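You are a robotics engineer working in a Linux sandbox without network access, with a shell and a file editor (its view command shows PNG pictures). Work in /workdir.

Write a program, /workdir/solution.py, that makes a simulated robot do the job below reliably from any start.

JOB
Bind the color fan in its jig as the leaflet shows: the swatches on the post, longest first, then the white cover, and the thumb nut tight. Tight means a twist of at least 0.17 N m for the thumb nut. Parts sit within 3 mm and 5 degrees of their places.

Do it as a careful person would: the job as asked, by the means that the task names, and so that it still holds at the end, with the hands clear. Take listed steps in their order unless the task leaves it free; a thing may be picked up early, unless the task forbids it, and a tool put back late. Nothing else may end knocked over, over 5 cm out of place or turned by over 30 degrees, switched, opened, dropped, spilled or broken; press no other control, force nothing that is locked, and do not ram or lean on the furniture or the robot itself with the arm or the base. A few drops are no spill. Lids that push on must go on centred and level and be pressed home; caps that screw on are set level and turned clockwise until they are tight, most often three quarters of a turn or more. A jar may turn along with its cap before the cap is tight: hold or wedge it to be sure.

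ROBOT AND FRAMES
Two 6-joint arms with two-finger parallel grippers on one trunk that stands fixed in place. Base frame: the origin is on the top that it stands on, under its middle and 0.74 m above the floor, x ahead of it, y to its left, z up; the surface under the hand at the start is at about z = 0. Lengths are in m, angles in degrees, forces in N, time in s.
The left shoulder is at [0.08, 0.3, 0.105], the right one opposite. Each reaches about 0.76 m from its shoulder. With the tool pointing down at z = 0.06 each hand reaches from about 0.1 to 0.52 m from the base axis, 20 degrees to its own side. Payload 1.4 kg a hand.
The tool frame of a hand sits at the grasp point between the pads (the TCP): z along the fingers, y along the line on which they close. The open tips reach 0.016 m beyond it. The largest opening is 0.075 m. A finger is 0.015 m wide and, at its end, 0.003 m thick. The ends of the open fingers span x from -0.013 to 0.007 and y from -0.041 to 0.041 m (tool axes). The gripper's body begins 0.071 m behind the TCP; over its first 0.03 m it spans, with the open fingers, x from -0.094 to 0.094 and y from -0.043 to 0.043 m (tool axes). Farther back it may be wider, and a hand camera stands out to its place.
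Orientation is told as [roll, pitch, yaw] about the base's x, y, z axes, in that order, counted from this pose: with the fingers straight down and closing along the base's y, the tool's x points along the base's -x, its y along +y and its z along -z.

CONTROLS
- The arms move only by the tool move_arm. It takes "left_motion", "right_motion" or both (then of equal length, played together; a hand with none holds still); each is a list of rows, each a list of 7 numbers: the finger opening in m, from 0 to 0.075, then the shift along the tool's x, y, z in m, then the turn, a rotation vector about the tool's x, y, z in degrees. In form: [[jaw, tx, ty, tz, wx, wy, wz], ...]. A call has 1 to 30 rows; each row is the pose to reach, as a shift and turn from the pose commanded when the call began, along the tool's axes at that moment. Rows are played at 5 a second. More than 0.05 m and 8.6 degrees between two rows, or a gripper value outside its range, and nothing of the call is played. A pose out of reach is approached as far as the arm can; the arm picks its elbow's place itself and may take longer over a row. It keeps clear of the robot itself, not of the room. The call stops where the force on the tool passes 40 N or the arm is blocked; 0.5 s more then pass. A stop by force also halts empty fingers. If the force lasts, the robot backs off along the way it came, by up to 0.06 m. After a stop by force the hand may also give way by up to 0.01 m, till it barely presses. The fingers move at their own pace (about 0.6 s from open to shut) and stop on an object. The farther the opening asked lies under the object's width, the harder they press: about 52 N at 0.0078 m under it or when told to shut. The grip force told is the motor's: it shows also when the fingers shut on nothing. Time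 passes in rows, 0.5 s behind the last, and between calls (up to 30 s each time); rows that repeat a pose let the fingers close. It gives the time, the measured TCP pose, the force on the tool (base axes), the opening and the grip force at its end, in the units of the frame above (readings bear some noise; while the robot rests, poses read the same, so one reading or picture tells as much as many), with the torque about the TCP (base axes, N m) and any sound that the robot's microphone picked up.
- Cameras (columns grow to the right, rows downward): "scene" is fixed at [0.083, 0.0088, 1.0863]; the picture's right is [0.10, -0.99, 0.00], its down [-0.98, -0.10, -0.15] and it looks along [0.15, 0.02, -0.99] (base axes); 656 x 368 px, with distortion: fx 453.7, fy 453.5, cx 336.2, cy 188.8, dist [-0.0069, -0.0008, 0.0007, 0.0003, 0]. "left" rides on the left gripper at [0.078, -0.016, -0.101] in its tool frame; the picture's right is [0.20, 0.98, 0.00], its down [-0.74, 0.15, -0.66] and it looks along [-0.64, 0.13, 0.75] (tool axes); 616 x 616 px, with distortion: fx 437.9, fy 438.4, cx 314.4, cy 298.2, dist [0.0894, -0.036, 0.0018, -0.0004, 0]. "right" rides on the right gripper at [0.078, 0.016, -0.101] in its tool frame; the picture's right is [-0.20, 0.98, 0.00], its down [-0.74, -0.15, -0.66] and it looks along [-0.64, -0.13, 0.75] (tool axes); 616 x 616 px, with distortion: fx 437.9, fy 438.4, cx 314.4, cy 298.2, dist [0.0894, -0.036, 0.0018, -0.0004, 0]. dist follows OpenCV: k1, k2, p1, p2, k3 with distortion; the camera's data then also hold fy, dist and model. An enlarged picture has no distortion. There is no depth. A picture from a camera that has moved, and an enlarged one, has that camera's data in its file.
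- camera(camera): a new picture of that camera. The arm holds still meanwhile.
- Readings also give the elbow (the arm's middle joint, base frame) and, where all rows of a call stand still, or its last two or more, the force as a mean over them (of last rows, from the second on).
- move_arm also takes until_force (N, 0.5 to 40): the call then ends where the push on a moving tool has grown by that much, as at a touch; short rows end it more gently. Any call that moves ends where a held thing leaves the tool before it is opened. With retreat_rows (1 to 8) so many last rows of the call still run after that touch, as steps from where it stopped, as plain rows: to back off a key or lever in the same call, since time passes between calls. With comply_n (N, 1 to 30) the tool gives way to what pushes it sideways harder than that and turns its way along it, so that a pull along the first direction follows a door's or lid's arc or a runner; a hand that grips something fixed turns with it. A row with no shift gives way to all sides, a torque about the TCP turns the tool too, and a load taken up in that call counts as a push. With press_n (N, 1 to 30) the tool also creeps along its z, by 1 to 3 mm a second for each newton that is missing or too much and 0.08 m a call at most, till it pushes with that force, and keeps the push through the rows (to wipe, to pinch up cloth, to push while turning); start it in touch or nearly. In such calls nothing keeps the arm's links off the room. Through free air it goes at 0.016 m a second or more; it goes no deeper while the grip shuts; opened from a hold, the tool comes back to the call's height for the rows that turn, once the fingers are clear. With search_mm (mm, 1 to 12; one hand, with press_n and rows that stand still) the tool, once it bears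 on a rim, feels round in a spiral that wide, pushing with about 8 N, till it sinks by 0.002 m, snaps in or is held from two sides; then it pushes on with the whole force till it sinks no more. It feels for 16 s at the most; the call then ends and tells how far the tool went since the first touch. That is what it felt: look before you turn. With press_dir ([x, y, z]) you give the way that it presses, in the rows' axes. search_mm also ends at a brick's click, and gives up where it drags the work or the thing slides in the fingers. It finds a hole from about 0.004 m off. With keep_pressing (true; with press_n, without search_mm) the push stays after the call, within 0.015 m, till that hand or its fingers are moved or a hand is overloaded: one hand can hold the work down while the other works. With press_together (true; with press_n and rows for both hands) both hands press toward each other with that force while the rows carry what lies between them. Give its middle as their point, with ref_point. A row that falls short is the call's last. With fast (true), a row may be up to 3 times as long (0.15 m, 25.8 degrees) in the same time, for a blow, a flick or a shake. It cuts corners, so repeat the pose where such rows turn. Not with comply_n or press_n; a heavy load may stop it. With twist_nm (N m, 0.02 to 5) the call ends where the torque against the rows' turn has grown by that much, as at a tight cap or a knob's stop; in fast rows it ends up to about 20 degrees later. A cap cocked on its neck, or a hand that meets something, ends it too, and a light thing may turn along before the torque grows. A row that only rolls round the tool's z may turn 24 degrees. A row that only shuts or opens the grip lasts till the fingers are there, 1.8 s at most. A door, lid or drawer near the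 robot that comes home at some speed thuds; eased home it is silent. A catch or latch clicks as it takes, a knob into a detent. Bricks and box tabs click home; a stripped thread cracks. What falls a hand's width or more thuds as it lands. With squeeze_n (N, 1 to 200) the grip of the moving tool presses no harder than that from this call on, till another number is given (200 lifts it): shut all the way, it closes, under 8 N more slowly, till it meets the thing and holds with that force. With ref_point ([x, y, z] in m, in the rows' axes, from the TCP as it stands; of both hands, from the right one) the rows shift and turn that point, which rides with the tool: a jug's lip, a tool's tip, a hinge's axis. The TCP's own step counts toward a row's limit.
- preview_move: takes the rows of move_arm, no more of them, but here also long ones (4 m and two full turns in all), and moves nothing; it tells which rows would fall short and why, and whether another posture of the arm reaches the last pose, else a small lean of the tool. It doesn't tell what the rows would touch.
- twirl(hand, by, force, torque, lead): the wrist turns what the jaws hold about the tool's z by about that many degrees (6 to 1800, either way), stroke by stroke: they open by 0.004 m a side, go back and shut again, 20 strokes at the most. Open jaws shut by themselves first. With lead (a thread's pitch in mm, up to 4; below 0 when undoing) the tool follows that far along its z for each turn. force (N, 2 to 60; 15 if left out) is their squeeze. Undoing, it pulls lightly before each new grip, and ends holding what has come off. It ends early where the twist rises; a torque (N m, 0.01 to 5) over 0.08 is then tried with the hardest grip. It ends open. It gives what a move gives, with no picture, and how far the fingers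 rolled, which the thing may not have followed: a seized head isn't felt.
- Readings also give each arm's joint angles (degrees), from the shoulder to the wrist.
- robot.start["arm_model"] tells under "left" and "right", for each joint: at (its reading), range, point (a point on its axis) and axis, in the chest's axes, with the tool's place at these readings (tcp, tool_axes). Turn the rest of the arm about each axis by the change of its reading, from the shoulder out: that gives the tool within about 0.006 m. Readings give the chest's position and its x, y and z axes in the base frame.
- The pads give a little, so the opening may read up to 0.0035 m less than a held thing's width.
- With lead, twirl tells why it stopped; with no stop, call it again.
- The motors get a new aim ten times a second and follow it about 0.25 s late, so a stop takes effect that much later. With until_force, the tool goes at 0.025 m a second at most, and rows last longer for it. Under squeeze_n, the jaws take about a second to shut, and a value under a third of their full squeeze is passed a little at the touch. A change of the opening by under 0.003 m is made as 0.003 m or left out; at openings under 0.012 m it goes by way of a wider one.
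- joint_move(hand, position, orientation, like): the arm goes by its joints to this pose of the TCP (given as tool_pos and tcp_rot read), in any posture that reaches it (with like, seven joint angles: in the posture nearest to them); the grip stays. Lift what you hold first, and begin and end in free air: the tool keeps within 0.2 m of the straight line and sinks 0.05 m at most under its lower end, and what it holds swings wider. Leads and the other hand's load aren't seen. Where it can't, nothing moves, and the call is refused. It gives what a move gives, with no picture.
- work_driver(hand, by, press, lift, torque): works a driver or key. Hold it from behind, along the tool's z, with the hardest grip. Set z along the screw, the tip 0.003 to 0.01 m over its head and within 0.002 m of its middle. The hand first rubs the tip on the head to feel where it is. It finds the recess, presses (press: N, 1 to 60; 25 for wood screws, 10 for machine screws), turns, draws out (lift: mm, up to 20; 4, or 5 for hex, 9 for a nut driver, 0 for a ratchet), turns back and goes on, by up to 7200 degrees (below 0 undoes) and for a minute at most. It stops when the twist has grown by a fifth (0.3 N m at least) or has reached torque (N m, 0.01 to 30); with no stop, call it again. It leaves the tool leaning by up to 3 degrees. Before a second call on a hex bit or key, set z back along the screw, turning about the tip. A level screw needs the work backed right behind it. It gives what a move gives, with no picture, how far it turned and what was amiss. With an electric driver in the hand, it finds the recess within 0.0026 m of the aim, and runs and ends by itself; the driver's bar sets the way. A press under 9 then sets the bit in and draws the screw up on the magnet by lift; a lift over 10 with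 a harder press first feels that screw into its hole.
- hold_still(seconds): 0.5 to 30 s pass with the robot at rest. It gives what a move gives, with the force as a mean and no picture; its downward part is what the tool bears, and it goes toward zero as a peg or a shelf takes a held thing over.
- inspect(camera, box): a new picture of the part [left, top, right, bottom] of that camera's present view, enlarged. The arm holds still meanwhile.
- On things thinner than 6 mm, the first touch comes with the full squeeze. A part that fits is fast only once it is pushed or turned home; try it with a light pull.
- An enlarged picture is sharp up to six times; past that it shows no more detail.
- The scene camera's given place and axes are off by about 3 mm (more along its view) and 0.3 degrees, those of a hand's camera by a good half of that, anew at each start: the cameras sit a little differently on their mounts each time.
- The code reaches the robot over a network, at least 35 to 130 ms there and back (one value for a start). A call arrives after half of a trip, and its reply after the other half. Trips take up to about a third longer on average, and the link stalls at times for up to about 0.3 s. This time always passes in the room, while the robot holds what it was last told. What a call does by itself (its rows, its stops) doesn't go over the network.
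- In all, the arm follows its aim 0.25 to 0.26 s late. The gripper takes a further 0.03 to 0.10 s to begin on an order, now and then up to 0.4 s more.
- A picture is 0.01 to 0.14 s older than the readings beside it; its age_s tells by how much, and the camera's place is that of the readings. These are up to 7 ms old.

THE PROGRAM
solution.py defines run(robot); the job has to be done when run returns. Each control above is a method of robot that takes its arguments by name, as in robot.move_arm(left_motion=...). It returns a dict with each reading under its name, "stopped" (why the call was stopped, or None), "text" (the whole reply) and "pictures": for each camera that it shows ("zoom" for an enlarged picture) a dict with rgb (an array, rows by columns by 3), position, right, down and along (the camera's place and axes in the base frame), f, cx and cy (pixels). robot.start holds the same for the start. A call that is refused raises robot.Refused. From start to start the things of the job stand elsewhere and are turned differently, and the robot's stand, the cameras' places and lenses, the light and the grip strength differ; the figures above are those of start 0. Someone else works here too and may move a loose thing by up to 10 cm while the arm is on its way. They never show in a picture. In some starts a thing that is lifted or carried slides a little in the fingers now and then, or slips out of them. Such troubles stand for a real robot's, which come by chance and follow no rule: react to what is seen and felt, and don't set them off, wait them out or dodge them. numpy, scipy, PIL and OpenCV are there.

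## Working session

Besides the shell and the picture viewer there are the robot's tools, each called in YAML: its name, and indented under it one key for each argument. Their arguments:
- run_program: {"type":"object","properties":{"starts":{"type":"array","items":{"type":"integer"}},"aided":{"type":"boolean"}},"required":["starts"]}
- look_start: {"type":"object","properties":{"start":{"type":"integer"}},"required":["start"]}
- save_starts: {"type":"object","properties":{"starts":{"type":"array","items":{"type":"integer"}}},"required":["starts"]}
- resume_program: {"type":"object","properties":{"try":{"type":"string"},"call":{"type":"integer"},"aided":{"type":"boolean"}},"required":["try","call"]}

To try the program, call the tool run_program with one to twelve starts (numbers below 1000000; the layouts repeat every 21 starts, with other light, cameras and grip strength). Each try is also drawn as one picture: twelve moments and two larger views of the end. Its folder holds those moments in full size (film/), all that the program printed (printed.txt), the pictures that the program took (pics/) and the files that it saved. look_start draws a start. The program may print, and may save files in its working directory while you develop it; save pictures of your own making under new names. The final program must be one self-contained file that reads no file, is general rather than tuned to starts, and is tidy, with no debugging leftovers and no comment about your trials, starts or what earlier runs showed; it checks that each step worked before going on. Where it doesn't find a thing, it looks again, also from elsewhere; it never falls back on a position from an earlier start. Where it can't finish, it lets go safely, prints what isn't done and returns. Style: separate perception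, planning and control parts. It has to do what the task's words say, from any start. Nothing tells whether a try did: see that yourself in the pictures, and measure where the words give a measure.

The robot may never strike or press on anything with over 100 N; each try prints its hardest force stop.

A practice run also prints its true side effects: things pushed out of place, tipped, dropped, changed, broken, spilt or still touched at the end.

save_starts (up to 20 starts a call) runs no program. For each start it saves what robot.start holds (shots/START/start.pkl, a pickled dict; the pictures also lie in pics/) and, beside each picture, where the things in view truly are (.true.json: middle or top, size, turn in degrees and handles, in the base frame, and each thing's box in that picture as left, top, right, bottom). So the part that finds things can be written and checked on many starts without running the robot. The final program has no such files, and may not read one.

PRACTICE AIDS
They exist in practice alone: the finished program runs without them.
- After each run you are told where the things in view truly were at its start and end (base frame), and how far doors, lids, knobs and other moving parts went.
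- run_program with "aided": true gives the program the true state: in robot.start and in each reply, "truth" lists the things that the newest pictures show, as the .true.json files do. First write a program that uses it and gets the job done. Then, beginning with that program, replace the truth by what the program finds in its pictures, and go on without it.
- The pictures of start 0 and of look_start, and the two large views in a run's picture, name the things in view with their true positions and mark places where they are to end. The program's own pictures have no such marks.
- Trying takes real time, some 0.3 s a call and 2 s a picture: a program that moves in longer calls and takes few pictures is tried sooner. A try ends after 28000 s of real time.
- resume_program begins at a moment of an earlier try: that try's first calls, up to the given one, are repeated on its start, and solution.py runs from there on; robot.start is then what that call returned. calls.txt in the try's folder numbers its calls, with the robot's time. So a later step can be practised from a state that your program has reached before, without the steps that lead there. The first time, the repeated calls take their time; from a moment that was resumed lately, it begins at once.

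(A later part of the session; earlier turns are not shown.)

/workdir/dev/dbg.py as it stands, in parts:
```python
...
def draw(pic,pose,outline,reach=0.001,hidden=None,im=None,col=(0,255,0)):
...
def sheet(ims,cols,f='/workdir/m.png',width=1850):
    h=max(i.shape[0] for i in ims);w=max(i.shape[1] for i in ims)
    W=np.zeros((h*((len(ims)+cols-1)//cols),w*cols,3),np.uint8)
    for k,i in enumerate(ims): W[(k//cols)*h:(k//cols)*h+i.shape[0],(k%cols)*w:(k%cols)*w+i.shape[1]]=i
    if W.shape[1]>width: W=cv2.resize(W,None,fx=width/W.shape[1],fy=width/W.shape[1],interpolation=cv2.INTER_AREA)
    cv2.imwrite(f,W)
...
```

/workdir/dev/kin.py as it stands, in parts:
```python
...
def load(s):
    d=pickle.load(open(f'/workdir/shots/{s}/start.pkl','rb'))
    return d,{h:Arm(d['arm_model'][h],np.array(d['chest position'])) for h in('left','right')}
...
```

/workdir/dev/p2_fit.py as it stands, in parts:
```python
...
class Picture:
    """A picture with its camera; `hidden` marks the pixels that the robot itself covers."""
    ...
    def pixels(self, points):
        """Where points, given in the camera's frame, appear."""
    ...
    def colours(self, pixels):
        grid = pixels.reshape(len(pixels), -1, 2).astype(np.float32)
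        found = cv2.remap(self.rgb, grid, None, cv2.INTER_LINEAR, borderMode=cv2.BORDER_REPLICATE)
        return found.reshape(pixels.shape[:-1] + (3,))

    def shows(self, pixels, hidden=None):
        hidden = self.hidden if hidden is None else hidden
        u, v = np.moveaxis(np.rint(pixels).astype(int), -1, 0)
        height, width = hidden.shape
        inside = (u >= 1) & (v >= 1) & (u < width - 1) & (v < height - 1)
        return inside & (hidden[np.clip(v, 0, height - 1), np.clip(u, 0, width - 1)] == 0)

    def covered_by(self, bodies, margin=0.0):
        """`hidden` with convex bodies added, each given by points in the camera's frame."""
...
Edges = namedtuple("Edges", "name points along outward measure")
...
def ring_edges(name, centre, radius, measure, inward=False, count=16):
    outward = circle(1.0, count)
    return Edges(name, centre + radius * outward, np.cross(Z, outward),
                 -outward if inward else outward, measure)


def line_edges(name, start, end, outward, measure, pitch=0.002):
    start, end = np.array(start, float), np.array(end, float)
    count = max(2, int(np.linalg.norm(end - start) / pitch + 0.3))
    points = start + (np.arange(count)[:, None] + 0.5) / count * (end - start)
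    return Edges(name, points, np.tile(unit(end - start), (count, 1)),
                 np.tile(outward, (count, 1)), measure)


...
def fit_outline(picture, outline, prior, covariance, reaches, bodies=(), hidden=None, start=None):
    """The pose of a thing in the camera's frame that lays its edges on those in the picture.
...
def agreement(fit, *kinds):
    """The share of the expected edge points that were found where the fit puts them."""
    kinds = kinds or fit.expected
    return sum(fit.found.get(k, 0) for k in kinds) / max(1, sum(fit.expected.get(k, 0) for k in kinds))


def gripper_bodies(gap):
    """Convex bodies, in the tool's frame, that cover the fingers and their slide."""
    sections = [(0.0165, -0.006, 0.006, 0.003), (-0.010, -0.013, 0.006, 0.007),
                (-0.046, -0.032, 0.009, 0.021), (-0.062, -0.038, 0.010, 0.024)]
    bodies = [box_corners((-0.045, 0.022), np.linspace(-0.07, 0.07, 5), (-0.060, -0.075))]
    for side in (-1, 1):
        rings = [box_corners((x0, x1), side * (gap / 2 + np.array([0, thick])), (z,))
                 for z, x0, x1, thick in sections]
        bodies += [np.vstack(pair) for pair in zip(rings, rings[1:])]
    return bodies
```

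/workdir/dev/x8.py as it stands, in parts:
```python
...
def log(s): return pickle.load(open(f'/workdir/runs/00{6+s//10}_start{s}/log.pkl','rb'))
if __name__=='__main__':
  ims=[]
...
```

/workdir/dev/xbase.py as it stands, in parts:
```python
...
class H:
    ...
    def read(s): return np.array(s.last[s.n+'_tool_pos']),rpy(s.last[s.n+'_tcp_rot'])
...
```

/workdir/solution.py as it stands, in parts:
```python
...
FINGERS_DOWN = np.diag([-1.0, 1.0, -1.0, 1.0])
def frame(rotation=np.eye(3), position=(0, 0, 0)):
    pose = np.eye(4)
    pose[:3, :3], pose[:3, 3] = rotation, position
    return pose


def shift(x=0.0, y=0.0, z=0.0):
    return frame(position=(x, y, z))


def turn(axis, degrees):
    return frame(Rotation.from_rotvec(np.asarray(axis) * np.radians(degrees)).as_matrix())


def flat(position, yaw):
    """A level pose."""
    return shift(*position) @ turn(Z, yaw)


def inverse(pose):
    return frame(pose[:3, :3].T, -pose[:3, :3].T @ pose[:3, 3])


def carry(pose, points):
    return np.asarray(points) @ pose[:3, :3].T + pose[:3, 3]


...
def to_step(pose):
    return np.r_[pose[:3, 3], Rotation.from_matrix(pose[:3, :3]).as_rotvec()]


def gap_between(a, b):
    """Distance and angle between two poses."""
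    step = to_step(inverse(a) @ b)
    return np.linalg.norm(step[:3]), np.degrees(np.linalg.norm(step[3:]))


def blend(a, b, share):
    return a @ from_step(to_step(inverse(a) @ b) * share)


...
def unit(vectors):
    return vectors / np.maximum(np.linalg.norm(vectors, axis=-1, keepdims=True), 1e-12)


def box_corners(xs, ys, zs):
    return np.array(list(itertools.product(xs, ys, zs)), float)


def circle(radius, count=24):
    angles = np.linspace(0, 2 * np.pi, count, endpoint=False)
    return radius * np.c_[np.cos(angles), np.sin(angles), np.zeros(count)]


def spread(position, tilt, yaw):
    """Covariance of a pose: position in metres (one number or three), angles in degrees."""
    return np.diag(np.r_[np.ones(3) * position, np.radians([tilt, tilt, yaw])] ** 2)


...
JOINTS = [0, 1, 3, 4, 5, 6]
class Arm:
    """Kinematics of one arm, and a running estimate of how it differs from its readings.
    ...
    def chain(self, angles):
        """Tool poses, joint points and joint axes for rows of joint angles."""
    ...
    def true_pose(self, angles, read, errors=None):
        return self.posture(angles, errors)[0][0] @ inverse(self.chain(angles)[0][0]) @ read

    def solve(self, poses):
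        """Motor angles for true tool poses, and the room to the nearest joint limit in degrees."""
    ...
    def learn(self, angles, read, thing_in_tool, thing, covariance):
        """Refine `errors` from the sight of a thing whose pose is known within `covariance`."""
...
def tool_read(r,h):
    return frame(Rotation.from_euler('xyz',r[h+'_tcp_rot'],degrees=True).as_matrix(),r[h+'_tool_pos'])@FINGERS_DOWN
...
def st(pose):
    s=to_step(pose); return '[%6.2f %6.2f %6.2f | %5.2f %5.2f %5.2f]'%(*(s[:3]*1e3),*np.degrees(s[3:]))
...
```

View /workdir/start0/pics/000_scene.png

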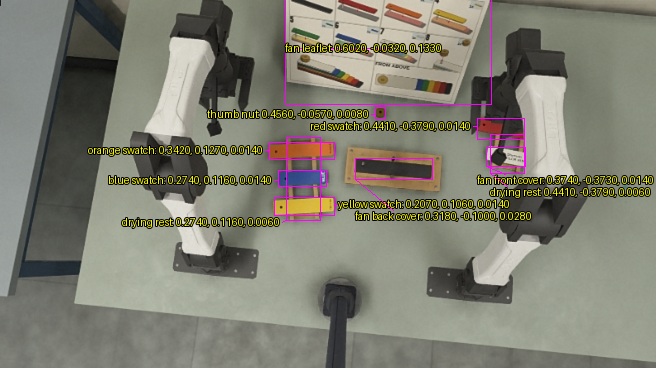

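```bash
cd /workdir && cat > dev/build.sh <<'E'
#!/bin/bash
# usage: build.sh part1 part2 ...   (names in dev/ without .py)
cd /workdir; : > solution.py
for f in "$@"; do cat dev/$f.py >> solution.py; done
python -m py_compile solution.py && echo built $(wc -l < solution.py)
E
chmod +x dev/build.sh
cat > dev/e1.py <<'E'
def run(robot):
    S=robot.start; A={h:Arm(S['arm_model'][h],np.array(S['chest position'])) for h in('left','right')}
    last=S; LOG=[]; sys.stdout=open('log.txt','w')
    def q(h): return np.radians(np.array(last[h+'_joint angles'])[JOINTS])
    def go(goals,jaw=0.075):
        nonlocal last
        rows={}
        for h,g in goals.items():
            a=A[h]; P=a.chain(np.linspace(q(h),np.radians(g),29))[0]
            rows[h+'_motion']=[[jaw,*map(float,s[:3]),*map(float,np.degrees(s[3:]))] for s in[to_step(inverse(P[0])@p) for p in P[1:]]]
        last=robot.move_arm(**rows); print(last['text'])
    def keep(tag,r):
        LOG.append(dict(tag=tag,read={k:v for k,v in last.items() if k not in('pictures','truth')},pic=list(r['pictures'].values())[0],truth=r.get('truth')))
    def shot(h):
        p=Picture(S['pictures']['scene']); T=tool_read(last,h); c=carry(inverse(p.pose),carry(T,[[0.02,0,-0.08]])); uv=p.pixels(c)[0]; w=0.2*p.focal[0]/c[0,2]
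        box=[int(max(0,uv[0]-w)),int(max(0,uv[1]-w*0.6)),int(min(656,uv[0]+w)),int(min(368,uv[1]+w*0.6))]
        keep(h,robot.inspect(camera='scene',box=box))
    go({h:[0,-12,112,78,90,0] for h in A})
    go({'left':[60,-35,130,0,90,0],'right':[0,-12,112,78,90,0]},0.034)
    go({'left':[-25,-35,130,0,90,0]},0.034); shot('left')
    go({'left':[-25,-35,130,0,90,90]},0.034); shot('left')
    go({'left':[-25,-35,130,0,90,-90]},0.034); shot('left')
    pickle.dump(LOG,open('log.pkl','wb')); sys.stdout.flush()
E
python - <<'E'
import os
os.chdir('/workdir')
for f in('p1_common','p2_fit','p4_arm','dbg'): exec(open(f'/workdir/dev/{f}.py').read())
S=pickle.load(open('shots/0/start.pkl','rb'))
for h in('left','right'):
    a=Arm(S['arm_model'][h],np.array(S['chest position'])); print(h,a.points,a.axes)
    for q in([60,-35,130,0,90,0],[-25,-35,130,0,90,0],[25,-35,130,0,90,0],[25,-35,140,-10,90,0]): T=a.chain(np.radians(q))[0][0]; print(q,T[:3,3],T[:3,2])
E
```

```text
left [[0.0601 0.3001 0.0641]
 [0.0801 0.3    0.105 ]
 [0.1946 0.2993 0.3429]
 [0.4467 0.2978 0.3536]
 [0.4848 0.2976 0.2789]
 [0.4447 0.2978 0.2443]] [[ 0.      0.     -1.    ]
 [ 0.0058  1.      0.    ]
 [ 0.0058  1.      0.    ]
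 [ 0.0058  1.      0.    ]
 [ 0.9998 -0.0058 -0.0176]
 [ 0.0176  0.0021  0.9998]]
[60, -35, 130, 0, 90, 0] [ 0.2368 -0.006   0.2948] [ 0.4981 -0.8627 -0.0871]
[-25, -35, 130, 0, 90, 0] [0.3804 0.4494 0.2948] [ 0.9029  0.421  -0.0871]
[25, -35, 130, 0, 90, 0] [0.3804 0.1507 0.2948] [ 0.9029 -0.421  -0.0871]
[25, -35, 140, -10, 90, 0] [0.383  0.1495 0.2509] [ 0.9029 -0.421  -0.0871]
right [[ 0.0601 -0.2999  0.0641]
 [ 0.0801 -0.2998  0.105 ]
 [ 0.1971 -0.2991  0.3417]
 [ 0.4487 -0.2977  0.3605]
 [ 0.4859 -0.2976  0.2854]
 [ 0.4454 -0.2977  0.2513]] [[ 0.      0.      1.    ]
 [-0.0055  1.      0.    ]
 [-0.0055  1.      0.    ]
 [-0.0055  1.      0.    ]
 [-0.9995 -0.0055  0.0303]
 [-0.0303  0.002  -0.9995]]
[60, -35, 130, 0, 90, 0] [0.2367 0.0061 0.2948] [ 0.498   0.8628 -0.0873]
[-25, -35, 130, 0, 90, 0] [ 0.3804 -0.4492  0.2948] [ 0.9029 -0.4209 -0.0873]
[25, -35, 130, 0, 90, 0] [ 0.3803 -0.1505  0.2948] [ 0.9028  0.4211 -0.0873]
[25, -35, 140, -10, 90, 0] [ 0.3829 -0.1493  0.2509] [ 0.9028  0.4211 -0.0873]
```

```bash
cd /workdir && python - <<'E'
s=open('dev/e1.py').read()
s=s.replace("    go({'left':[60,-35,130,0,90,0],'right':[0,-12,112,78,90,0]},0.034)\n","    go({'left':[35,-35,130,5,90,0],'right':[-60,-12,112,78,90,0]},0.034)\n").replace("[-25,-35,130,0,90","[45,-35,130,5,90")
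open('dev/e1.py','w').write(s)
E
dev/build.sh p1_common p2_fit p4_arm dbg e1
```

```text
built 428
```

run_program:
  starts: [0]
  aided: true

```text
start 0: the program ran to its end; ended at 31 s after 8 calls; force stops 0; side effects: none; picture: runs/008_start0/film.png
truly, at the start (base frame, m): red swatch middle [0.441, -0.379, 0.014], turned -95.0 degrees; orange swatch middle [0.342, 0.127, 0.014], turned -81.0 degrees; yellow swatch middle [0.207, 0.106, 0.014], turned -81.0 degrees; green swatch middle [0.509, -0.385, 0.014], turned -95.0 degrees; blue swatch middle [0.274, 0.116, 0.014], turned -81.0 degrees; fan front cover middle [0.374, -0.373, 0.014], turned -95.0 degrees; thumb nut middle [0.456, -0.057, 0.008], turned 171.0 degrees; drying rest middle [0.441, -0.379, 0.006], turned -95.0 degrees; fan back cover middle [0.318, -0.1, 0.028], turned -90.0 degrees; drying rest middle [0.274, 0.116, 0.006], turned -81.0 degrees; fan leaflet middle [0.602, -0.032, 0.133], turned -93.0 degrees
truly, at the end (base frame, m): red swatch middle [0.441, -0.379, 0.014], turned -95.0 degrees; orange swatch middle [0.342, 0.127, 0.014], turned -81.0 degrees; yellow swatch middle [0.207, 0.106, 0.014], turned -81.0 degrees; green swatch middle [0.509, -0.385, 0.014], turned -95.0 degrees; blue swatch middle [0.274, 0.116, 0.014], turned -81.0 degrees; fan front cover middle [0.374, -0.373, 0.014], turned -95.0 degrees; thumb nut middle [0.456, -0.057, 0.008], turned 171.0 degrees; drying rest middle [0.274, 0.116, 0.006], turned -81.0 degrees; drying rest middle [0.441, -0.379, 0.006], turned -95.0 degrees; fan back cover middle [0.318, -0.1, 0.028], turned -90.0 degrees; fan leaflet middle [0.602, -0.032, 0.133], turned -93.0 degrees
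```

```bash
cd /workdir && cat > dev/y1.py <<'E'
for f in('p1_common','p2_fit','p4_arm','dbg'): exec(open(f'/workdir/dev/{f}.py').read())
L=pickle.load(open('/workdir/runs/008_start0/log.pkl','rb')); ims=[]
for k,e in enumerate(L):
    p=Picture(e['pic']); T=tool_read(e['read'],'left')
    a,b=np.meshgrid(np.arange(0.04,-0.24,-0.0004),np.arange(0.12,-0.12,-0.0004))
    G=np.stack([0*a,b,a] if k==0 else [b,0*a,a],-1)
    uv=p.pixels(carry(inverse(p.pose)@T,G)); im=p.colours(uv)[...,::-1]; im=(255*(im/255)**0.55).astype(np.uint8).copy()
    for i in range(0,700,50): cv2.line(im,(i,0),(i,600),(0,255,0) if i!=100 else (0,0,255),1); cv2.putText(im,'%d'%(40-i*0.4),(i,12),0,0.4,(0,0,255))
    for i in range(0,600,50): cv2.line(im,(0,i),(700,i),(0,255,0) if i!=300 else (0,0,255),1); cv2.putText(im,'%d'%(120-i*0.4),(0,i),0,0.4,(0,0,255))
    ims.append(im); print(carry(inverse(T),[p.pose[:3,3]]))
sheet(ims,3,width=2100)
E
python dev/y1.py
```

```text
[[-0.7786 -0.1909 -0.263 ]]
[[ 0.1414 -0.7345 -0.2631]]
[[-0.2393  0.7317 -0.2673]]
```

View /workdir/m.png

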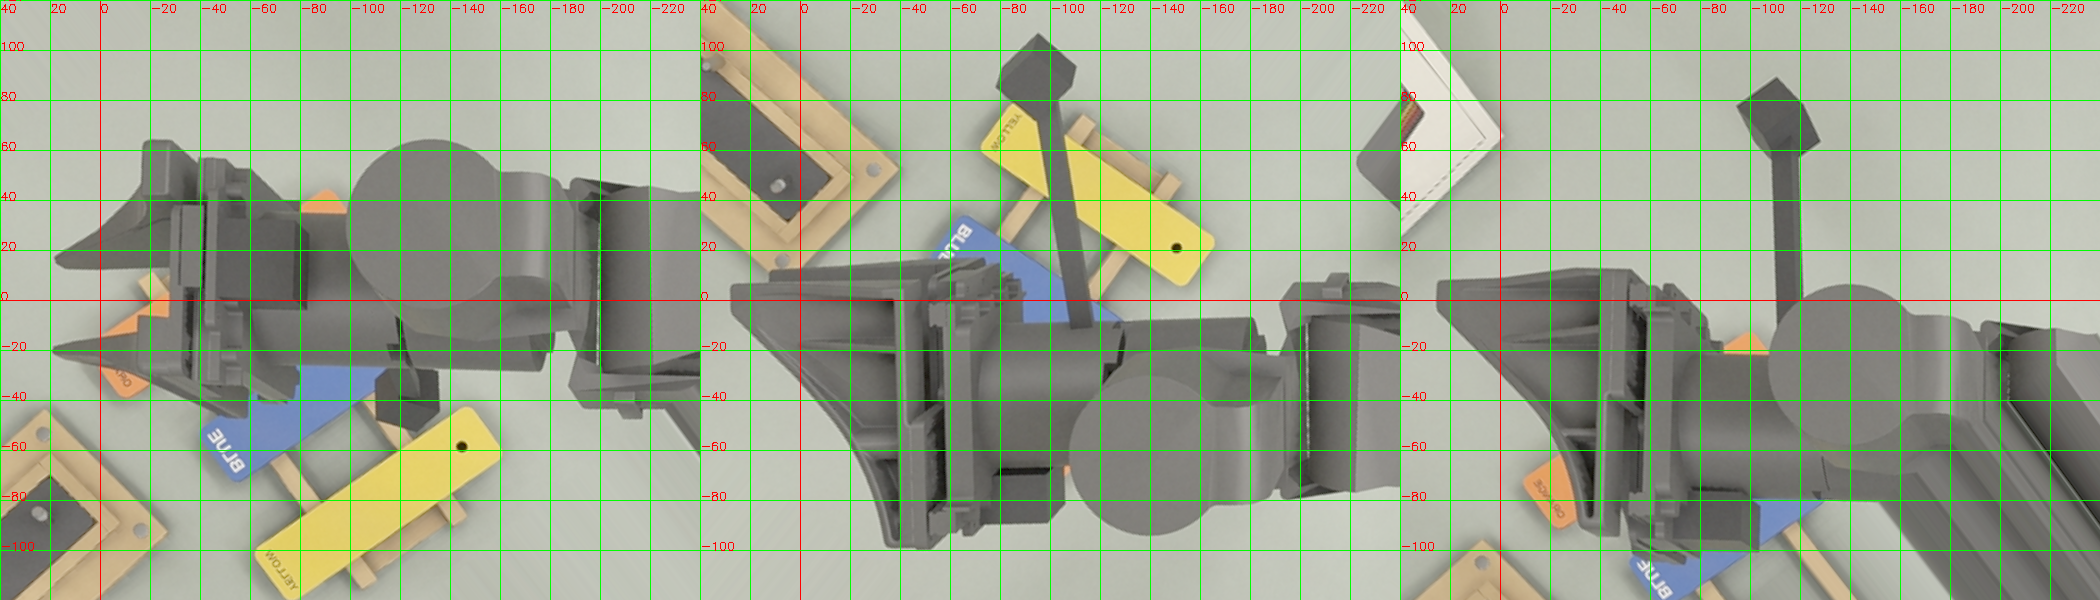

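```bash
cd /workdir
python - <<'E'
s=open('/workdir/dev/p2_fit.py').read()
s=s[:s.index('def gripper_bodies')]
open('/workdir/dev/p2_fit.py','w').write(s)
E
cat > dev/p1b_shapes.py <<'E'
# --------------------------------------------------------------------------------------
# Geometry: the shapes of the things and of the hand
# --------------------------------------------------------------------------------------

# A part is a rounded prism. Its frame sits on its underside, on the axis of its hole, with x
# toward its label; `back` is the way from the hole to the nearer end, `seat` its place's height.
Part = namedtuple("Part", "name colour length back width height corner seat")
SWATCHES = [Part(name, name.split()[0], length, 0.017, 0.034, 0.004, 0.006, 0.014 + 0.004 * i)
            for i, (name, length) in enumerate([
                ("red swatch", 0.170), ("orange swatch", 0.156), ("yellow swatch", 0.142),
                ("green swatch", 0.128), ("blue swatch", 0.114), ("white cover", 0.100)])]
NUT = Part("thumb nut", "brass", 0.025, 0.0125, 0.025, 0.015, 0.0125, 0.038)
PARTS = SWATCHES + [NUT]
HOLE_RADIUS = 0.0033

# The jig's frame sits on the table under the post, with x toward the labels.
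PLATE_X, PLATE_Y, PLATE_TOP, PLATE_BEVEL = (-0.040, 0.190), 0.045, 0.010, 0.0012
POCKET_X, POCKET_Y, POCKET_TOP = (-0.01755, 0.1676), 0.01755, 0.0134
SCREWS = [np.array([x, y, 0.0107]) for x in (-0.030, 0.180) for y in (-0.035, 0.035)]
PINS = [np.array([0.072, y, 0.0]) for y in (-0.0215, 0.0215)]
PIN_RADIUS, PIN_TOP = 0.004, 0.043
POST_RADIUS, POST_TOP = 0.003, 0.046

# The rails of a drying rest cross under a swatch, this far to either side of its middle.
RAIL_OFFSET, RAIL_WIDTH, RAIL_TOP = 0.030, 0.010, 0.012

# Cross-sections of a finger in the tool's frame: z, the two ends in x, the thickness.
FINGER = np.array([(0.016, -0.0055, 0.0055, 0.003), (-0.010, -0.027, 0.007, 0.007),
                   (-0.035, -0.050, 0.009, 0.017), (-0.050, -0.075, 0.010, 0.026),
                   (-0.062, -0.085, 0.010, 0.028)])
TIP = FINGER[0, 0]
WIDE_OPEN = 0.075


def rim_of(part, pitch=0.002):
    """Points round a part's underside, and the outward directions there."""
    x0, x1 = part.corner - part.back, part.length - part.back - part.corner
    y = part.width / 2 - part.corner
    centres = np.array([(x1, y, 0), (x0, y, 0), (x0, -y, 0), (x1, -y, 0)])
    count = max(2, int(np.pi / 2 * part.corner / pitch * 1.5))
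    arcs = np.roll(circle(1.0, 8 * count), -1, 0)[::2].reshape(4, count, 3)
    points, outward = [], []
    for start, end, arc, side in zip(centres, np.roll(centres, -1, 0), arcs, (Y, -X, -Y, X)):
        count = int(np.linalg.norm(end - start) / pitch + 0.5)
        line = start + (np.arange(count)[:, None] + 0.5) / max(count, 1) * (end - start)
        points += [start + part.corner * arc, line + part.corner * side]
        outward += [arc, np.tile(side, (count, 1))]
    return np.vstack(points), np.vstack(outward)


def body_of(part):
    rim = rim_of(part, 0.006)[0]
    return np.vstack([rim, rim + part.height * Z])


def upright(centre, radius, bottom, top):
    return np.vstack([circle(radius, 8) + centre + z * Z for z in (bottom, top)])


def gripper_bodies(gap):
    """Convex bodies, in the tool's frame, that cover the fingers and their slide."""
    bodies = [box_corners((-0.090, 0.008), np.linspace(-0.045, 0.045, 5), (-0.060, -0.075))]
    for side in (-1, 1):
        rings = [box_corners((x0, x1), side * (gap / 2 + np.array([0, thick])), (z,))
                 for z, x0, x1, thick in FINGER]
        bodies += [np.vstack(pair) for pair in zip(rings, rings[1:])]
    return bodies


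E
cat > dev/p3_outline.py <<'E'
def woodiness(colours):
    return (colours[..., 0] - colours[..., 2]) / 100


def likeness(colour, unit_distance=60.0):
    """A measure that is highest at this colour."""
    return lambda colours: -np.linalg.norm(colours - colour, axis=-1) / unit_distance


def jig_outline(eye, reach):
    """The edges of the jig's wood: round the plate, round the pocket and round the screws."""
    def sides(xs, y):
        return [(np.array([xs[0], -y, 0]), np.array([xs[0], y, 0]), -X),
                (np.array([xs[1], -y, 0]), np.array([xs[1], y, 0]), X),
                (np.array([xs[0], y, 0]), np.array([xs[1], y, 0]), Y),
                (np.array([xs[0], -y, 0]), np.array([xs[1], -y, 0]), -Y)]

    edges = []
    for start, end, out in sides(PLATE_X, PLATE_Y):
        height = PLATE_BEVEL if (eye - start) @ out > 0 else PLATE_TOP - PLATE_BEVEL
        ray = unit(np.array([(eye - start) @ out, eye[2] - height]))
        offset = height * Z + PLATE_BEVEL * ((ray[1] - 1) * out - ray[0] * Z)
        edges.append(line_edges("plate end" if out[0] else "plate side", start + offset,
                                end + offset, out, woodiness, 0.002 if out[0] else 0.003))
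    for start, end, out in sides(POCKET_X, POCKET_Y):
        edges.append(line_edges("pocket", start + POCKET_TOP * Z, end + POCKET_TOP * Z, -out,
                                woodiness, 0.002 if out[0] else 0.004))
    if reach < 0.004:
        edges += [ring_edges("screw", at, 0.004, woodiness, inward=True) for at in SCREWS]
    return edges


def jig_bodies():
    return [upright(0 * Z, POST_RADIUS, 0.014, POST_TOP)] \
        + [upright(pin, PIN_RADIUS, POCKET_TOP, PIN_TOP) for pin in PINS]


def part_outline(part, colour):
    """The edges of a part's top face, which has this colour in the picture."""
    points, outward = rim_of(part)
    rim = Edges("rim", points + part.height * Z, np.cross(Z, outward), outward, likeness(colour))
    hole = ring_edges("hole", part.height * Z, HOLE_RADIUS, likeness(colour, 120), True, 24)

    def outline(eye, reach):
        return [rim, hole] if reach < 0.004 else [rim]
    return outline


def face_colour(picture, part, pose, hidden=None):
    """The colour of a part's top face in the picture; None where too little of it shows."""
    points, outward = rim_of(part)
    inner = carry(pose, points - 0.005 * outward + part.height * Z)
    pixels = picture.pixels(inner)
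    seen = picture.shows(pixels, hidden) & (inner[:, 2] > 0.02)
    return np.median(picture.colours(pixels[seen]), 0) if seen.sum() > 5 else None


E
cat > dev/p6_hand.py <<'E'
# --------------------------------------------------------------------------------------
# Control: one hand
# --------------------------------------------------------------------------------------

class Trouble(Exception):
    """A step did not work out."""


class Hand:
    """Moves one hand in the frame of the map and takes its pictures."""

    def __init__(self, robot, side, readings):
        self.robot, self.side, self.readings = robot, side, readings
        self.arm = Arm(robot.start["arm_model"][side], np.array(robot.start["chest position"]))
        self.mount = inverse(self.read) @ Picture(robot.start["pictures"][side]).pose
        self.jaw = WIDE_OPEN

    def reading(self, name):
        return self.readings[f"{self.side}_{name}"]

    @property
    def read(self):
        """The tool's pose as the motors tell it."""
        rotation = Rotation.from_euler("xyz", self.reading("tcp_rot"), degrees=True)
        return frame(rotation.as_matrix(), self.reading("tool_pos")) @ FINGERS_DOWN

    @property
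    def angles(self):
        return np.radians(np.array(self.reading("joint angles"))[JOINTS])

    @property
    def pose(self):
        """The best estimate of the tool's true pose."""
        return self.arm.true_pose(self.angles, self.read)

    @property
    def gap(self):
        return self.reading("finger_gap")

    def note(self, reply):
        self.readings.update({k: v for k, v in reply.items() if k != "pictures"})
        return reply

    def play(self, steps, **options):
        """Run through poses given in the tool's present frame; tells why it stopped early."""
        origin = np.eye(4)
        for first in range(0, len(steps), 30):
            chunk = steps[first:first + 30]
            rows = [to_step(inverse(origin) @ pose) for pose in chunk]
            rows = [[self.jaw, *map(float, row[:3]), *map(float, np.degrees(row[3:]))] for row in rows]
            reply = self.note(self.robot.move_arm(**{f"{self.side}_motion": rows}, **options))
            if reply["stopped"]:
                return reply["stopped"]
            origin = chunk[-1]
        return None

    def step(self, step, pace=0.01, **options):
        """Move by `step` of the tool's frame, at `pace` metres a row."""
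        way, angle = gap_between(np.eye(4), step)
        count = int(max(way / pace, angle / min(6.0, 400 * pace))) + 1
        return self.play([blend(np.eye(4), step, (i + 1) / count) for i in range(count)], **options)

    def step_to(self, goal):
        """The step of the motors' tool that takes the true tool to `goal`."""
        angles, room = self.arm.solve([self.pose, goal])
        if room.min() < -60:
            return inverse(self.pose) @ goal
        here, there = self.arm.chain(angles)[0]
        return inverse(here) @ there

    def glide(self, goal, pace=0.01, **options):
        """Move to a true pose in a straight line."""
        return self.step(self.step_to(goal), pace, **options)

    def settle(self, goal, within=0.0004, tries=8):
        """Work against the joints' friction until the motors read `goal`."""
        aim = self.read @ self.step_to(goal)
        for _ in range(tries):
            way, angle = gap_between(self.read, aim)
            if way < within and angle < 800 * within:
                break
            if self.step(inverse(self.read) @ aim, 0.005):
                break
        return gap_between(self.read, aim)

    def swing(self, route, pace=0.035):
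        """Move through rows of joint angles."""
        route = [self.angles, *route]
        path = []
        for start, end in zip(route, route[1:]):
            poses = self.arm.chain(np.linspace(start, end, 9))[0]
            way, angle = np.max([gap_between(a, b) for a, b in zip(poses, poses[1:])], 0) * 8
            count = int(max(way / pace, angle / 7.0)) + 1
            path += list(self.arm.chain(np.linspace(start, end, count + 1)[1:])[0])
        origin = inverse(self.arm.chain(self.angles)[0][0])
        return self.play([origin @ pose for pose in path])

    def set_jaw(self, opening, **options):
        self.jaw = float(opening)
        self.play([np.eye(4)] * 3, **options)

    def look(self):
        """A picture with the camera placed in the map and the hand itself marked as hidden."""
        picture = Picture(self.robot.camera(camera=self.side)["pictures"][self.side])
        picture.pose = self.pose @ self.mount
        bodies = [carry(inverse(self.mount), body) for body in gripper_bodies(self.gap)]
        picture.hidden = picture.covered_by(bodies, 0.002)
        return picture


E
cat > dev/e2.py <<'E'
def grasp_pose(x,flip,pitch,roll=0,depth=0.0025,part=None):
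    R=turn(Z,180*flip)@turn(Y,-pitch)@turn(X,roll)@FINGERS_DOWN
    tips=carry(R,box_corners((-0.0055,0.0055),(-0.017,0.017),(0,)))
    return shift(x,0,-depth-tips[:,2].min())@R@shift(z=-TIP)
def run(robot):
    S=robot.start; RD={k:v for k,v in S.items() if k!='pictures'}; H={h:Hand(robot,h,RD) for h in('left','right')}
    LOG=[]; sys.stdout=open('log.txt','w',buffering=1)
    import json
    TR={t['name']:t for t in json.load(open('/workdir/shots/0/pics/000_scene.true.json'))['things']}
    def tp(part):
        t=TR['fan front cover' if part.colour=='white' else part.name]
        return flat(t['centre'],t['yaw'])@shift(part.back-part.length/2,0,-part.height/2)
    t=TR['fan back cover']; J=flat((*t['centre'][:2],0),t['yaw'])@shift(-0.075)
    def look(h,tag,**kw):
        p=h.look(); LOG.append(dict(tag=tag,side=h.side,rgb=p.rgb.astype(np.uint8),pose=p.pose,focal=p.focal,centre=p.centre,dist=p.dist,mount=h.mount,gap=h.gap,**kw)); pickle.dump(LOG,open('log.pkl','wb')); return p
    def goto(h,T):
        q,room=h.arm.solve([T]); print('goto',np.degrees(q[0]).round(),room); assert room[0]>1
        print(h.swing([q[0]]))
    def fitpart(p,part,prior,cov,reaches,**kw):
        col=face_colour(p,part,prior); f=fit_outline(p,part_outline(part,col),prior,cov,reaches,**kw); return f
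    stack=[]
    for h,g in((H['right'],grasp_pose(0.02,1,0)),(H['left'],grasp_pose(0.02,0,25))):
        goto(h,J@shift(z=0.08)@g); p=look(h,'jig')
        f=fit_outline(p,jig_outline,inverse(p.pose)@J,spread(0.02,5,5),(0.016,0.012,0.008,0.005,0.003,0.002,0.001,0.001),jig_bodies())
        print('jig',st(inverse(J)@p.pose@f.pose),f.found,f.expected)
        h.arm.learn(h.angles,h.read,h.mount@f.pose,J,f.covariance); print(st(inverse(J)@h.pose@h.mount@f.pose),np.degrees(h.arm.errors[:8]),h.arm.errors[8:])
        h.swing([np.radians([-10,0,100,75,90,0])])
    for part,h,g in((SWATCHES[0],H['right'],grasp_pose(0.020,1,0)),(SWATCHES[1],H['left'],grasp_pose(0.013,0,25))):
        P=tp(part); h.jaw=0.052
        goto(h,P@shift(z=0.06)@g)
        for up in(0.02,0.008,0):
            p=look(h,'pick',part=part.name,guess=P)
            f=fitpart(p,part,inverse(p.pose)@P,spread(0.01,2,3),(0.008,0.005,0.003,0.002,0.001,0.001)); P=p.pose@f.pose
            print('part',st(inverse(tp(part))@P),f.found,f.expected,np.sqrt(np.diag(f.covariance)))
            h.glide(P@shift(z=up)@g); print(h.settle(P@shift(z=up)@g),RD['clock'])
        p=look(h,'pick',part=part.name,guess=P); f=fitpart(p,part,inverse(p.pose)@P,spread(0.01,2,3),(0.003,0.002,0.001,0.001)); print('at',st(g@h.mount@f.pose))
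        h.set_jaw(0.0); print(RD['text'])
        p=look(h,'shut',part=part.name,guess=P); f=fitpart(p,part,f.pose,spread(0.01,2,3),(0.003,0.002,0.001,0.001)); print('shut',st(g@h.mount@f.pose))
        h.glide(shift(z=0.055)@h.pose)
        p=look(h,'held',part=part.name,held=f.pose); f=fitpart(p,part,f.pose,spread(0.01,2,3),(0.003,0.002,0.001,0.001)); print('held',st(g@h.mount@f.pose),h.gap)
        goto(h,J@shift(z=0.065)@inverse(h.mount@f.pose)); Jn=J
        for z in(0.055,0.050,0.048,0.048,0.040,0.030,part.seat+0.003,None):
            p=look(h,'place',part=part.name,held=f.pose,jig=Jn,stack=list(stack))
            f=fitpart(p,part,f.pose,spread(0.003,2,2),(0.003,0.002,0.001,0.001))
            hid=p.covered_by([carry(f.pose,body_of(part))],0.001)
            fj=fit_outline(p,jig_outline,inverse(p.pose)@Jn,spread(0.01,2,2),(0.005,0.003,0.002,0.001,0.001),jig_bodies()+[body_of(s)+s.seat*Z for s in stack],hid); Jn=p.pose@fj.pose
            print('in hand',st(g@h.mount@f.pose),'%.2f'%agreement(f),'on jig',st(inverse(fj.pose)@f.pose),'%.2f'%agreement(fj),'jig',st(inverse(J)@Jn),h.reading('force'))
            if z is None: break
            goal=Jn@shift(z=z)@inverse(h.mount@f.pose); print(z,h.glide(goal,0.004),h.settle(goal,tries=8 if z>0.047 else 0),RD['clock'])
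        h.set_jaw(0.046); look(h,'released',part=part.name,held=f.pose,jig=Jn,stack=list(stack))
        h.glide(shift(z=0.05)@h.pose); look(h,'above',part=part.name,jig=Jn,stack=list(stack)); stack.append(part)
        h.swing([np.radians([-10,0,100,75,90,0])])
E
sed -i 's/stack=list(stack)/stack=[s.name for s in stack]/g' dev/e2.py
dev/build.sh p1_common p1b_shapes p2_fit p3_outline p4_arm p6_hand dbg e2
```

```text
built 681
```

run_program:
  starts: [0]
  aided: true

```text
start 0: the program ran to its end; ended at 137 s after 156 calls; force stops 0; side effects: none; picture: runs/009_start0/film.png
truly, at the start (base frame, m): red swatch middle [0.441, -0.379, 0.014], turned -95.0 degrees; orange swatch middle [0.342, 0.127, 0.014], turned -81.0 degrees; yellow swatch middle [0.207, 0.106, 0.014], turned -81.0 degrees; green swatch middle [0.509, -0.385, 0.014], turned -95.0 degrees; blue swatch middle [0.274, 0.116, 0.014], turned -81.0 degrees; fan front cover middle [0.374, -0.373, 0.014], turned -95.0 degrees; thumb nut middle [0.456, -0.057, 0.008], turned 171.0 degrees; drying rest middle [0.441, -0.379, 0.006], turned -95.0 degrees; fan back cover middle [0.318, -0.1, 0.028], turned -90.0 degrees; drying rest middle [0.274, 0.116, 0.006], turned -81.0 degrees; fan leaflet middle [0.602, -0.032, 0.133], turned -93.0 degrees
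truly, at the end (base frame, m): red swatch middle [0.318, -0.094, 0.016], turned -90.0 degrees; orange swatch middle [0.367, -0.035, 0.014], turned -48.0 degrees; yellow swatch middle [0.207, 0.106, 0.014], turned -81.0 degrees; green swatch middle [0.509, -0.385, 0.014], turned -95.0 degrees; blue swatch middle [0.274, 0.116, 0.014], turned -81.0 degrees; fan front cover middle [0.374, -0.373, 0.014], turned -95.0 degrees; thumb nut middle [0.456, -0.057, 0.008], turned 171.0 degrees; drying rest middle [0.441, -0.379, 0.006], turned -95.0 degrees; drying rest middle [0.274, 0.116, 0.006], turned -81.0 degrees; fan back cover middle [0.318, -0.1, 0.028], turned -90.0 degrees; fan leaflet middle [0.602, -0.032, 0.133], turned -93.0 degrees
```

```bash
cd /workdir && cat runs/009_start0/log.txt | cut -c1-330; cat > dev/y2.py <<'E'
for f in('p1_common','p1b_shapes','p2_fit','p3_outline','dbg'): exec(open(f'/workdir/dev/{f}.py').read())
def topic(e):
    p=Picture.__new__(Picture); p.rgb=e['rgb'].astype(np.float32); p.pose=e['pose']; p.focal=e['focal']; p.centre=e['centre']; p.dist=e['dist']; p.hidden=np.zeros(p.rgb.shape[:2],np.uint8)
    p.hidden=p.covered_by([carry(inverse(e['mount']),b) for b in gripper_bodies(e['gap'])],0.002); return p
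PN={p.name:p for p in PARTS}
if __name__=='__main__':
    L=pickle.load(open(sys.argv[1]+'/log.pkl','rb')); ims=[]
    print([(i,e['tag']) for i,e in enumerate(L)])
    for i in map(int,sys.argv[2:]):
        e=L[i]; p=topic(e); im=draw(p,np.eye(4),lambda e,r:[])
        if 'part' in e and('held' in e or 'guess' in e):
            part=PN[e['part']]; prior=e['held'] if 'held' in e else inverse(p.pose)@e['guess']
            o=part_outline(part,face_colour(p,part,prior)); f=fit_outline(p,o,prior,spread(0.01,2,3),(0.008,0.005,0.003,0.002,0.001,0.001) if 'guess' in e else (0.003,0.002,0.001,0.001)); im=draw(p,f.pose,o,im=im)
        cv2.putText(im,'%d %s'%(i,e['tag']),(5,20),0,0.7,(0,255,255),2); ims.append(im)
    sheet(ims,3)
E
python dev/y2.py runs/009_start0 2 6 10 17 22 25
```

```text
goto [ 49.  28.  77.  76.  90. -41.] [12.0513]
None
jig [ -0.53  -0.31  -2.60 | -2.05  0.81  0.56] {np.str_('plate end'): 45, np.str_('plate side'): 72, np.str_('pocket'): 54, np.str_('screw'): 32} {np.str_('plate end'): 45, np.str_('plate side'): 72, np.str_('pocket'): 54, np.str_('screw'): 32}
[ -0.01   0.15   0.19 | -0.13  0.07  0.01] [ 0.5188 -1.0678 -0.0706 -1.093   1.9545  1.0486  0.0947  0.5009] [-0.0052  0.0009 -0.    ]
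goto [ 50.  23.  83.  54.  74. -37.] [33.9819]
None
jig [ 15.55  -6.31   4.86 | -0.42 -3.98  0.33] {np.str_('plate end'): 44, np.str_('plate side'): 125, np.str_('pocket'): 106, np.str_('screw'): 48} {np.str_('plate end'): 45, np.str_('plate side'): 125, np.str_('pocket'): 106, np.str_('screw'): 48}
[ -0.26  -0.27   0.46 |  0.07 -0.16 -0.05] [-0.0368 -0.5232  0.014   1.7853  2.5731 -1.3116  0.1055  0.521 ] [ 0.0053 -0.0034  0.0005]
goto [  1.  28.  79.  74.  88. -84.] [13.7191]
None
part [  0.64  -0.65  -2.10 | -0.12 -1.50 -0.41] {np.str_('hole'): 24, np.str_('rim'): 116} {np.str_('hole'): 24, np.str_('rim'): 116} [0.0005 0.0001 0.0006 0.0179 0.0103 0.0019]
(np.float64(0.0006151233877323336), np.float64(0.2052614682440195)) 25.3
part [ -0.14  -0.15  -2.70 | -0.26 -1.94 -0.47] {np.str_('hole'): 24, np.str_('rim'): 120} {np.str_('hole'): 24, np.str_('rim'): 120} [0.0004 0.0001 0.0004 0.0142 0.0062 0.0014]
(np.float64(0.0011080717912557196), np.float64(0.5143588631775072)) 32.6
part [ -0.56  -0.06  -2.59 | -0.57 -1.98 -0.33] {np.str_('hole'): 24, np.str_('rim'): 121} {np.str_('hole'): 24, np.str_('rim'): 121} [0.0004 0.0001 0.0004 0.013  0.0055 0.0014]
(np.float64(0.001151709926648843), np.float64(0.2663220789694907)) 39.7
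at [  0.51  -0.64   0.35 | -0.19  0.58  0.02]
clock: 41.2
left_tool_pos: [0.3076, 0.341, 0.1423]
left_tcp_rot: [-0.3, -4.8, 9.4]
left_force: [-0.2, 0.5, 0.0]
left_mean force: [0.26, -0.17, -0.14]
left_wrist_torque: [0.02, 0.0, -0.04]
left_finger_gap: 0.0751
left_grasp_force: 0.2
left_joint angles: [-9.6, 0.6, 0.0, 99.4, 75.2, 89.7, -0.2]
left_elbow: [0.0831, 0.304, 0.3689]
right_tool_pos: [0.4462, -0.3296, 0.0208]
right_tcp_rot: [1.9, 0.3, 85.1]
right_force: [0.6, -0.2, -1.0]
right_mean force: [2.3, -0.15, 0.06]
right_wrist_torque: [-0.01, -0.01, 0.01]
right_finger_gap: 0.0329
right_grasp_force: 52.2
right_joint angles: [2.2, 31.0, 0.0, 89.1, 61.8, 90.1, -82.9]
right_elbow: [0.216, -0.2942, 0.331]
right joints allow a turn about the tool's z of: [210.0, -30.0]
chest position: [0.0001, 0.0001, 0.105]
chest axes: [[1.0, 0.0, 0.0], [0.0, 1.0, 0.0], [0.0, 0.0, 1.0]]
shut [  0.62  -0.79   0.42 |  0.37  0.66 -0.05]
held [  0.27  -0.72  -0.04 |  0.46  0.73 -0.06] 0.0329
goto [ 48.  30.  78.  75.  88. -43.] [13.4253]
None
in hand [  1.89  -1.31   1.61 |  0.57 -0.00 -0.37] 0.78 on jig [  1.34   1.18  69.94 |  0.16 -0.54 -0.21] 1.00 jig [ -0.52   0.15   0.50 |  0.30  0.05 -0.16] [5.1, 5.4, 2.0]
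0.055 None (np.float64(0.000770212218746353), np.float64(0.2396208510613014)) 53.7
in hand [  1.43  -1.01   1.16 |  0.81  0.05 -0.50] 0.80 on jig [ -0.53   0.75  55.10 |  0.36 -0.02 -0.24] 1.00 jig [  0.26  -0.12   0.07 |  0.03 -0.03 -0.15] [-4.2, -4.3, -2.3]
0.05 None (np.float64(0.0014924432651619685), np.float64(0.23157658967495873)) 61.1
in hand [  1.02  -0.85   0.71 |  0.74  0.05 -0.49] 0.80 on jig [  0.68   0.20  50.89 |  0.39 -0.07  0.02] 1.00 jig [ -0.91  -1.04   0.11 | -0.27 -0.00  0.01] [-4.6, -6.3, -2.2]
0.048 None (np.float64(0.00035788033294313057), np.float64(0.16185802994953644)) 62.9
in hand [ -0.14  -0.55  -0.53 |  0.54  0.55 -0.21] 0.74 on jig [ -1.34  -0.43  46.83 | -0.12  0.48  0.29] 1.00 jig [ -0.91  -0.35   0.45 | -0.26  0.14 -0.08] [0.4, 0.5, 1.2]
0.048 None (np.float64(0.0003708977402224665), np.float64(0.24768667343165815)) 65.3
in hand [ -0.08  -0.58  -0.49 |  0.59  0.61 -0.21] 0.77 on jig [  0.05   0.11  48.53 | -0.06  0.21 -0.20] 1.00 jig [ -0.91  -0.20   0.21 | -0.27 -0.01 -0.11] [-1.5, -1.7, -0.2]
0.04 None (np.float64(0.0014382005205597177), np.float64(0.2699833774490406)) 66.6
in hand [  0.92  -1.06   0.77 |  0.68 -0.67 -0.20] 0.73 on jig [  0.91  -0.12  42.33 |  0.24 -1.42  0.03] 1.00 jig [ -0.91  -0.58   0.58 | -0.26  0.04  0.07] [5.4, 3.6, 0.7]
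0.03 None (np.float64(0.00704818085463255), np.float64(0.711016075714824)) 68.1
in hand [  0.88  -1.07   0.82 |  0.54 -0.74 -0.15] 0.67 on jig [  1.11  -0.43  37.32 |  0.38 -0.59  0.07] 1.00 jig [ -0.91   0.29   0.18 | -0.27  0.15 -0.19] [1.4, 1.1, 2.9]
0.017 None (np.float64(0.017645546483028976), np.float64(1.4552732474782284)) 70.1
in hand [  2.37  -1.54   2.17 |  0.62 -0.15 -0.12] 0.59 on jig [  2.09  -0.73  33.17 |  1.18  1.66  0.06] 1.00 jig [ -0.90   0.45   3.48 | -0.23 -0.01 -0.27] [1.9, 3.6, 3.5]
goto [ 18.  -2. 115.  53.  65. -59.] [35.0997]
None
part [ -3.65  -1.26   2.37 | -0.39  0.66 -0.41] {np.str_('hole'): 24, np.str_('rim'): 192} {np.str_('hole'): 24, np.str_('rim'): 194} [0.0003 0.0001 0.0004 0.0098 0.0021 0.0009]
(np.float64(0.000251328061235228), np.float64(0.1880579557055172)) 85.9
part [ -6.25  -1.21   0.65 |  0.51  0.09 -0.48] {np.str_('hole'): 1, np.str_('rim'): 175} {np.str_('hole'): 24, np.str_('rim'): 194} [0.0003 0.0001 0.0003 0.0103 0.0022 0.0011]
(np.float64(0.00023423615214921548), np.float64(0.20442532573057295)) 92.4
part [ -7.98  -0.91   0.55 |  0.50 -0.04 -0.37] {np.str_('hole'): 0, np.str_('rim'): 175} {np.str_('hole'): 24, np.str_('rim'): 194} [0.0004 0.0001 0.0003 0.0095 0.0021 0.0011]
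(np.float64(0.00034515028418283575), np.float64(0.101311813029712)) 97.3
at [  0.32  -0.36   0.09 |  0.72  0.04 -0.23]
clock: 98.8
left_tool_pos: [0.3299, 0.1817, 0.0288]
left_tcp_rot: [0.7, -28.1, -81.3]
left_force: [-0.1, 0.1, -0.2]
left_mean force: [-0.6, 0.41, -0.16]
left_wrist_torque: [-0.04, -0.05, -0.02]
left_finger_gap: 0.0329
left_grasp_force: 52.0
left_joint angles: [16.9, 1.1, 0.0, 126.2, 39.0, 65.2, -61.2]
left_elbow: [0.0842, 0.293, 0.3689]
right_tool_pos: [0.305, -0.3429, 0.1417]
right_tcp_rot: [0.5, -5.0, -9.8]
right_force: [1.4, 0.3, 0.2]
right_mean force: [0.86, -0.08, 0.42]
right_wrist_torque: [0.02, -0.02, 0.0]
right_finger_gap: 0.0459
right_grasp_force: 0.1
right_joint angles: [-10.2, -0.1, 0.0, 100.2, 74.8, 89.5, -0.4]
right_elbow: [0.079, -0.303, 0.3691]
left joints allow a turn about the tool's z of: [50.0, -190.0]
chest position: [0.0001, 0.0001, 0.105]
chest axes: [[1.0, 0.0, 0.0], [0.0, 1.0, 0.0], [0.0, 0.0, 1.0]]
shut [ -0.17  -1.10   0.07 |  0.55  0.02  0.50]
held [  0.00  -1.13  -0.11 |  0.28 -0.06  0.47] 0.0329
goto [ 49.  21.  89.  48.  71. -37.] [40.2488]
stopped in row 8 (left hand): the held thing left the tool; the commanded pose is now the measured one
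in hand [ -1.57  -0.87  -1.69 | -0.55 -2.51 -0.12] 0.61 on jig [ -2.08   0.76  65.41 | -0.17 -2.51 -0.54] 0.81 jig [ -0.37  -0.78   0.53 | -0.02  0.02  0.01] [0.9, 0.9, 0.7]
0.055 None (np.float64(0.0010132772335323889), np.float64(0.26953191081651506)) 110.8
in hand [ -2.65  -0.51  -3.05 | -0.38 -2.69 -0.62] 0.44 on jig [ -1.46   0.41  52.84 | -0.06 -0.21 -0.63] 0.83 jig [  0.21  -1.04   0.42 |  0.17 -0.05 -0.11] [1.8, 0.4, 0.2]
0.05 None (np.float64(0.00033787197179660077), np.float64(0.20259253367323593)) 113.2
in hand [ -2.46  -0.71  -2.95 |  0.76 -2.58 -1.33] 0.46 on jig [  0.77  -0.22  49.90 |  1.22  0.01 -0.61] 0.84 jig [ -0.06  -0.96   0.59 |  0.07 -0.05 -0.06] [1.2, 0.1, 0.5]
0.048 None (np.float64(0.0003951015109518256), np.float64(0.17038914644779166)) 118.8
in hand [ -2.15  -0.62  -2.75 |  0.56 -2.42 -1.92] 0.45 on jig [  0.79  -0.04  48.76 | -0.25  0.01 -0.59] 0.84 jig [ -0.17  -0.80   0.19 |  0.17 -0.06  0.01] [-3.8, 4.4, -1.7]
0.048 None (np.float64(0.0004818809501373183), np.float64(0.27778690032883585)) 125.9
in hand [ -2.41  -1.07  -8.59 |  0.73 -2.50 -2.43] 0.52 on jig [ -1.21  -0.19  42.23 |  0.14  0.16 -0.54] 0.84 jig [  0.34  -1.36   0.53 |  0.25 -0.07 -0.12] [0.8, -0.4, 1.5]
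0.04 None (np.float64(0.0011454279522041203), np.float64(0.12414657131066384)) 126.8
in hand [ -5.03  -0.92  -7.43 |  0.38 -3.87 -2.94] 0.50 on jig [ -2.63  -0.43  42.90 | -0.39 -1.39 -0.58] 0.84 jig [  0.32  -1.09   0.01 |  0.20 -0.12 -0.09] [-1.2, 0.1, 0.1]
0.03 None (np.float64(0.0011857603221488136), np.float64(0.4254687903821642)) 128.3
in hand [ -8.26  -0.60  -6.07 |  0.89 -4.97 -3.32] 0.45 on jig [ -3.32  -0.68  31.75 |  0.40 -1.37 -0.13] 0.83 jig [  0.39  -1.50  -0.14 |  0.23 -0.10 -0.02] [0.2, -0.3, 0.9]
0.021 None (np.float64(0.002215829268004248), np.float64(0.371055219644719)) 129.7
in hand [ -8.04  -0.70  -9.42 |  1.34 -4.92 -3.62] 0.62 on jig [ -1.19  -0.00  15.67 |  0.62  0.24 -0.11] 0.80 jig [  0.41  -1.74  -0.01 |  0.17  0.02 -0.09] [-1.9, 3.3, -0.5]
[(0, 'jig'), (1, 'jig'), (2, 'pick'), (3, 'pick'), (4, 'pick'), (5, 'pick'), (6, 'shut'), (7, 'held'), (8, 'place'), (9, 'place'), (10, 'place'), (11, 'place'), (12, 'place'), (13, 'place'), (14, 'place'), (15, 'place'), (16, 'released'), (17, 'above'), (18, 'pick'), (19, 'pick'), (20, 'pick'), (21, 'pick'), (22, 'shut'), (23, 'held'), (24, 'place'), (25, 'place'), (26, 'place'), (27, 'place'), (28, 'place'), (29, 'place'), (30, 'place'), (31, 'place'), (32, 'released'), (33, 'above')]
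```

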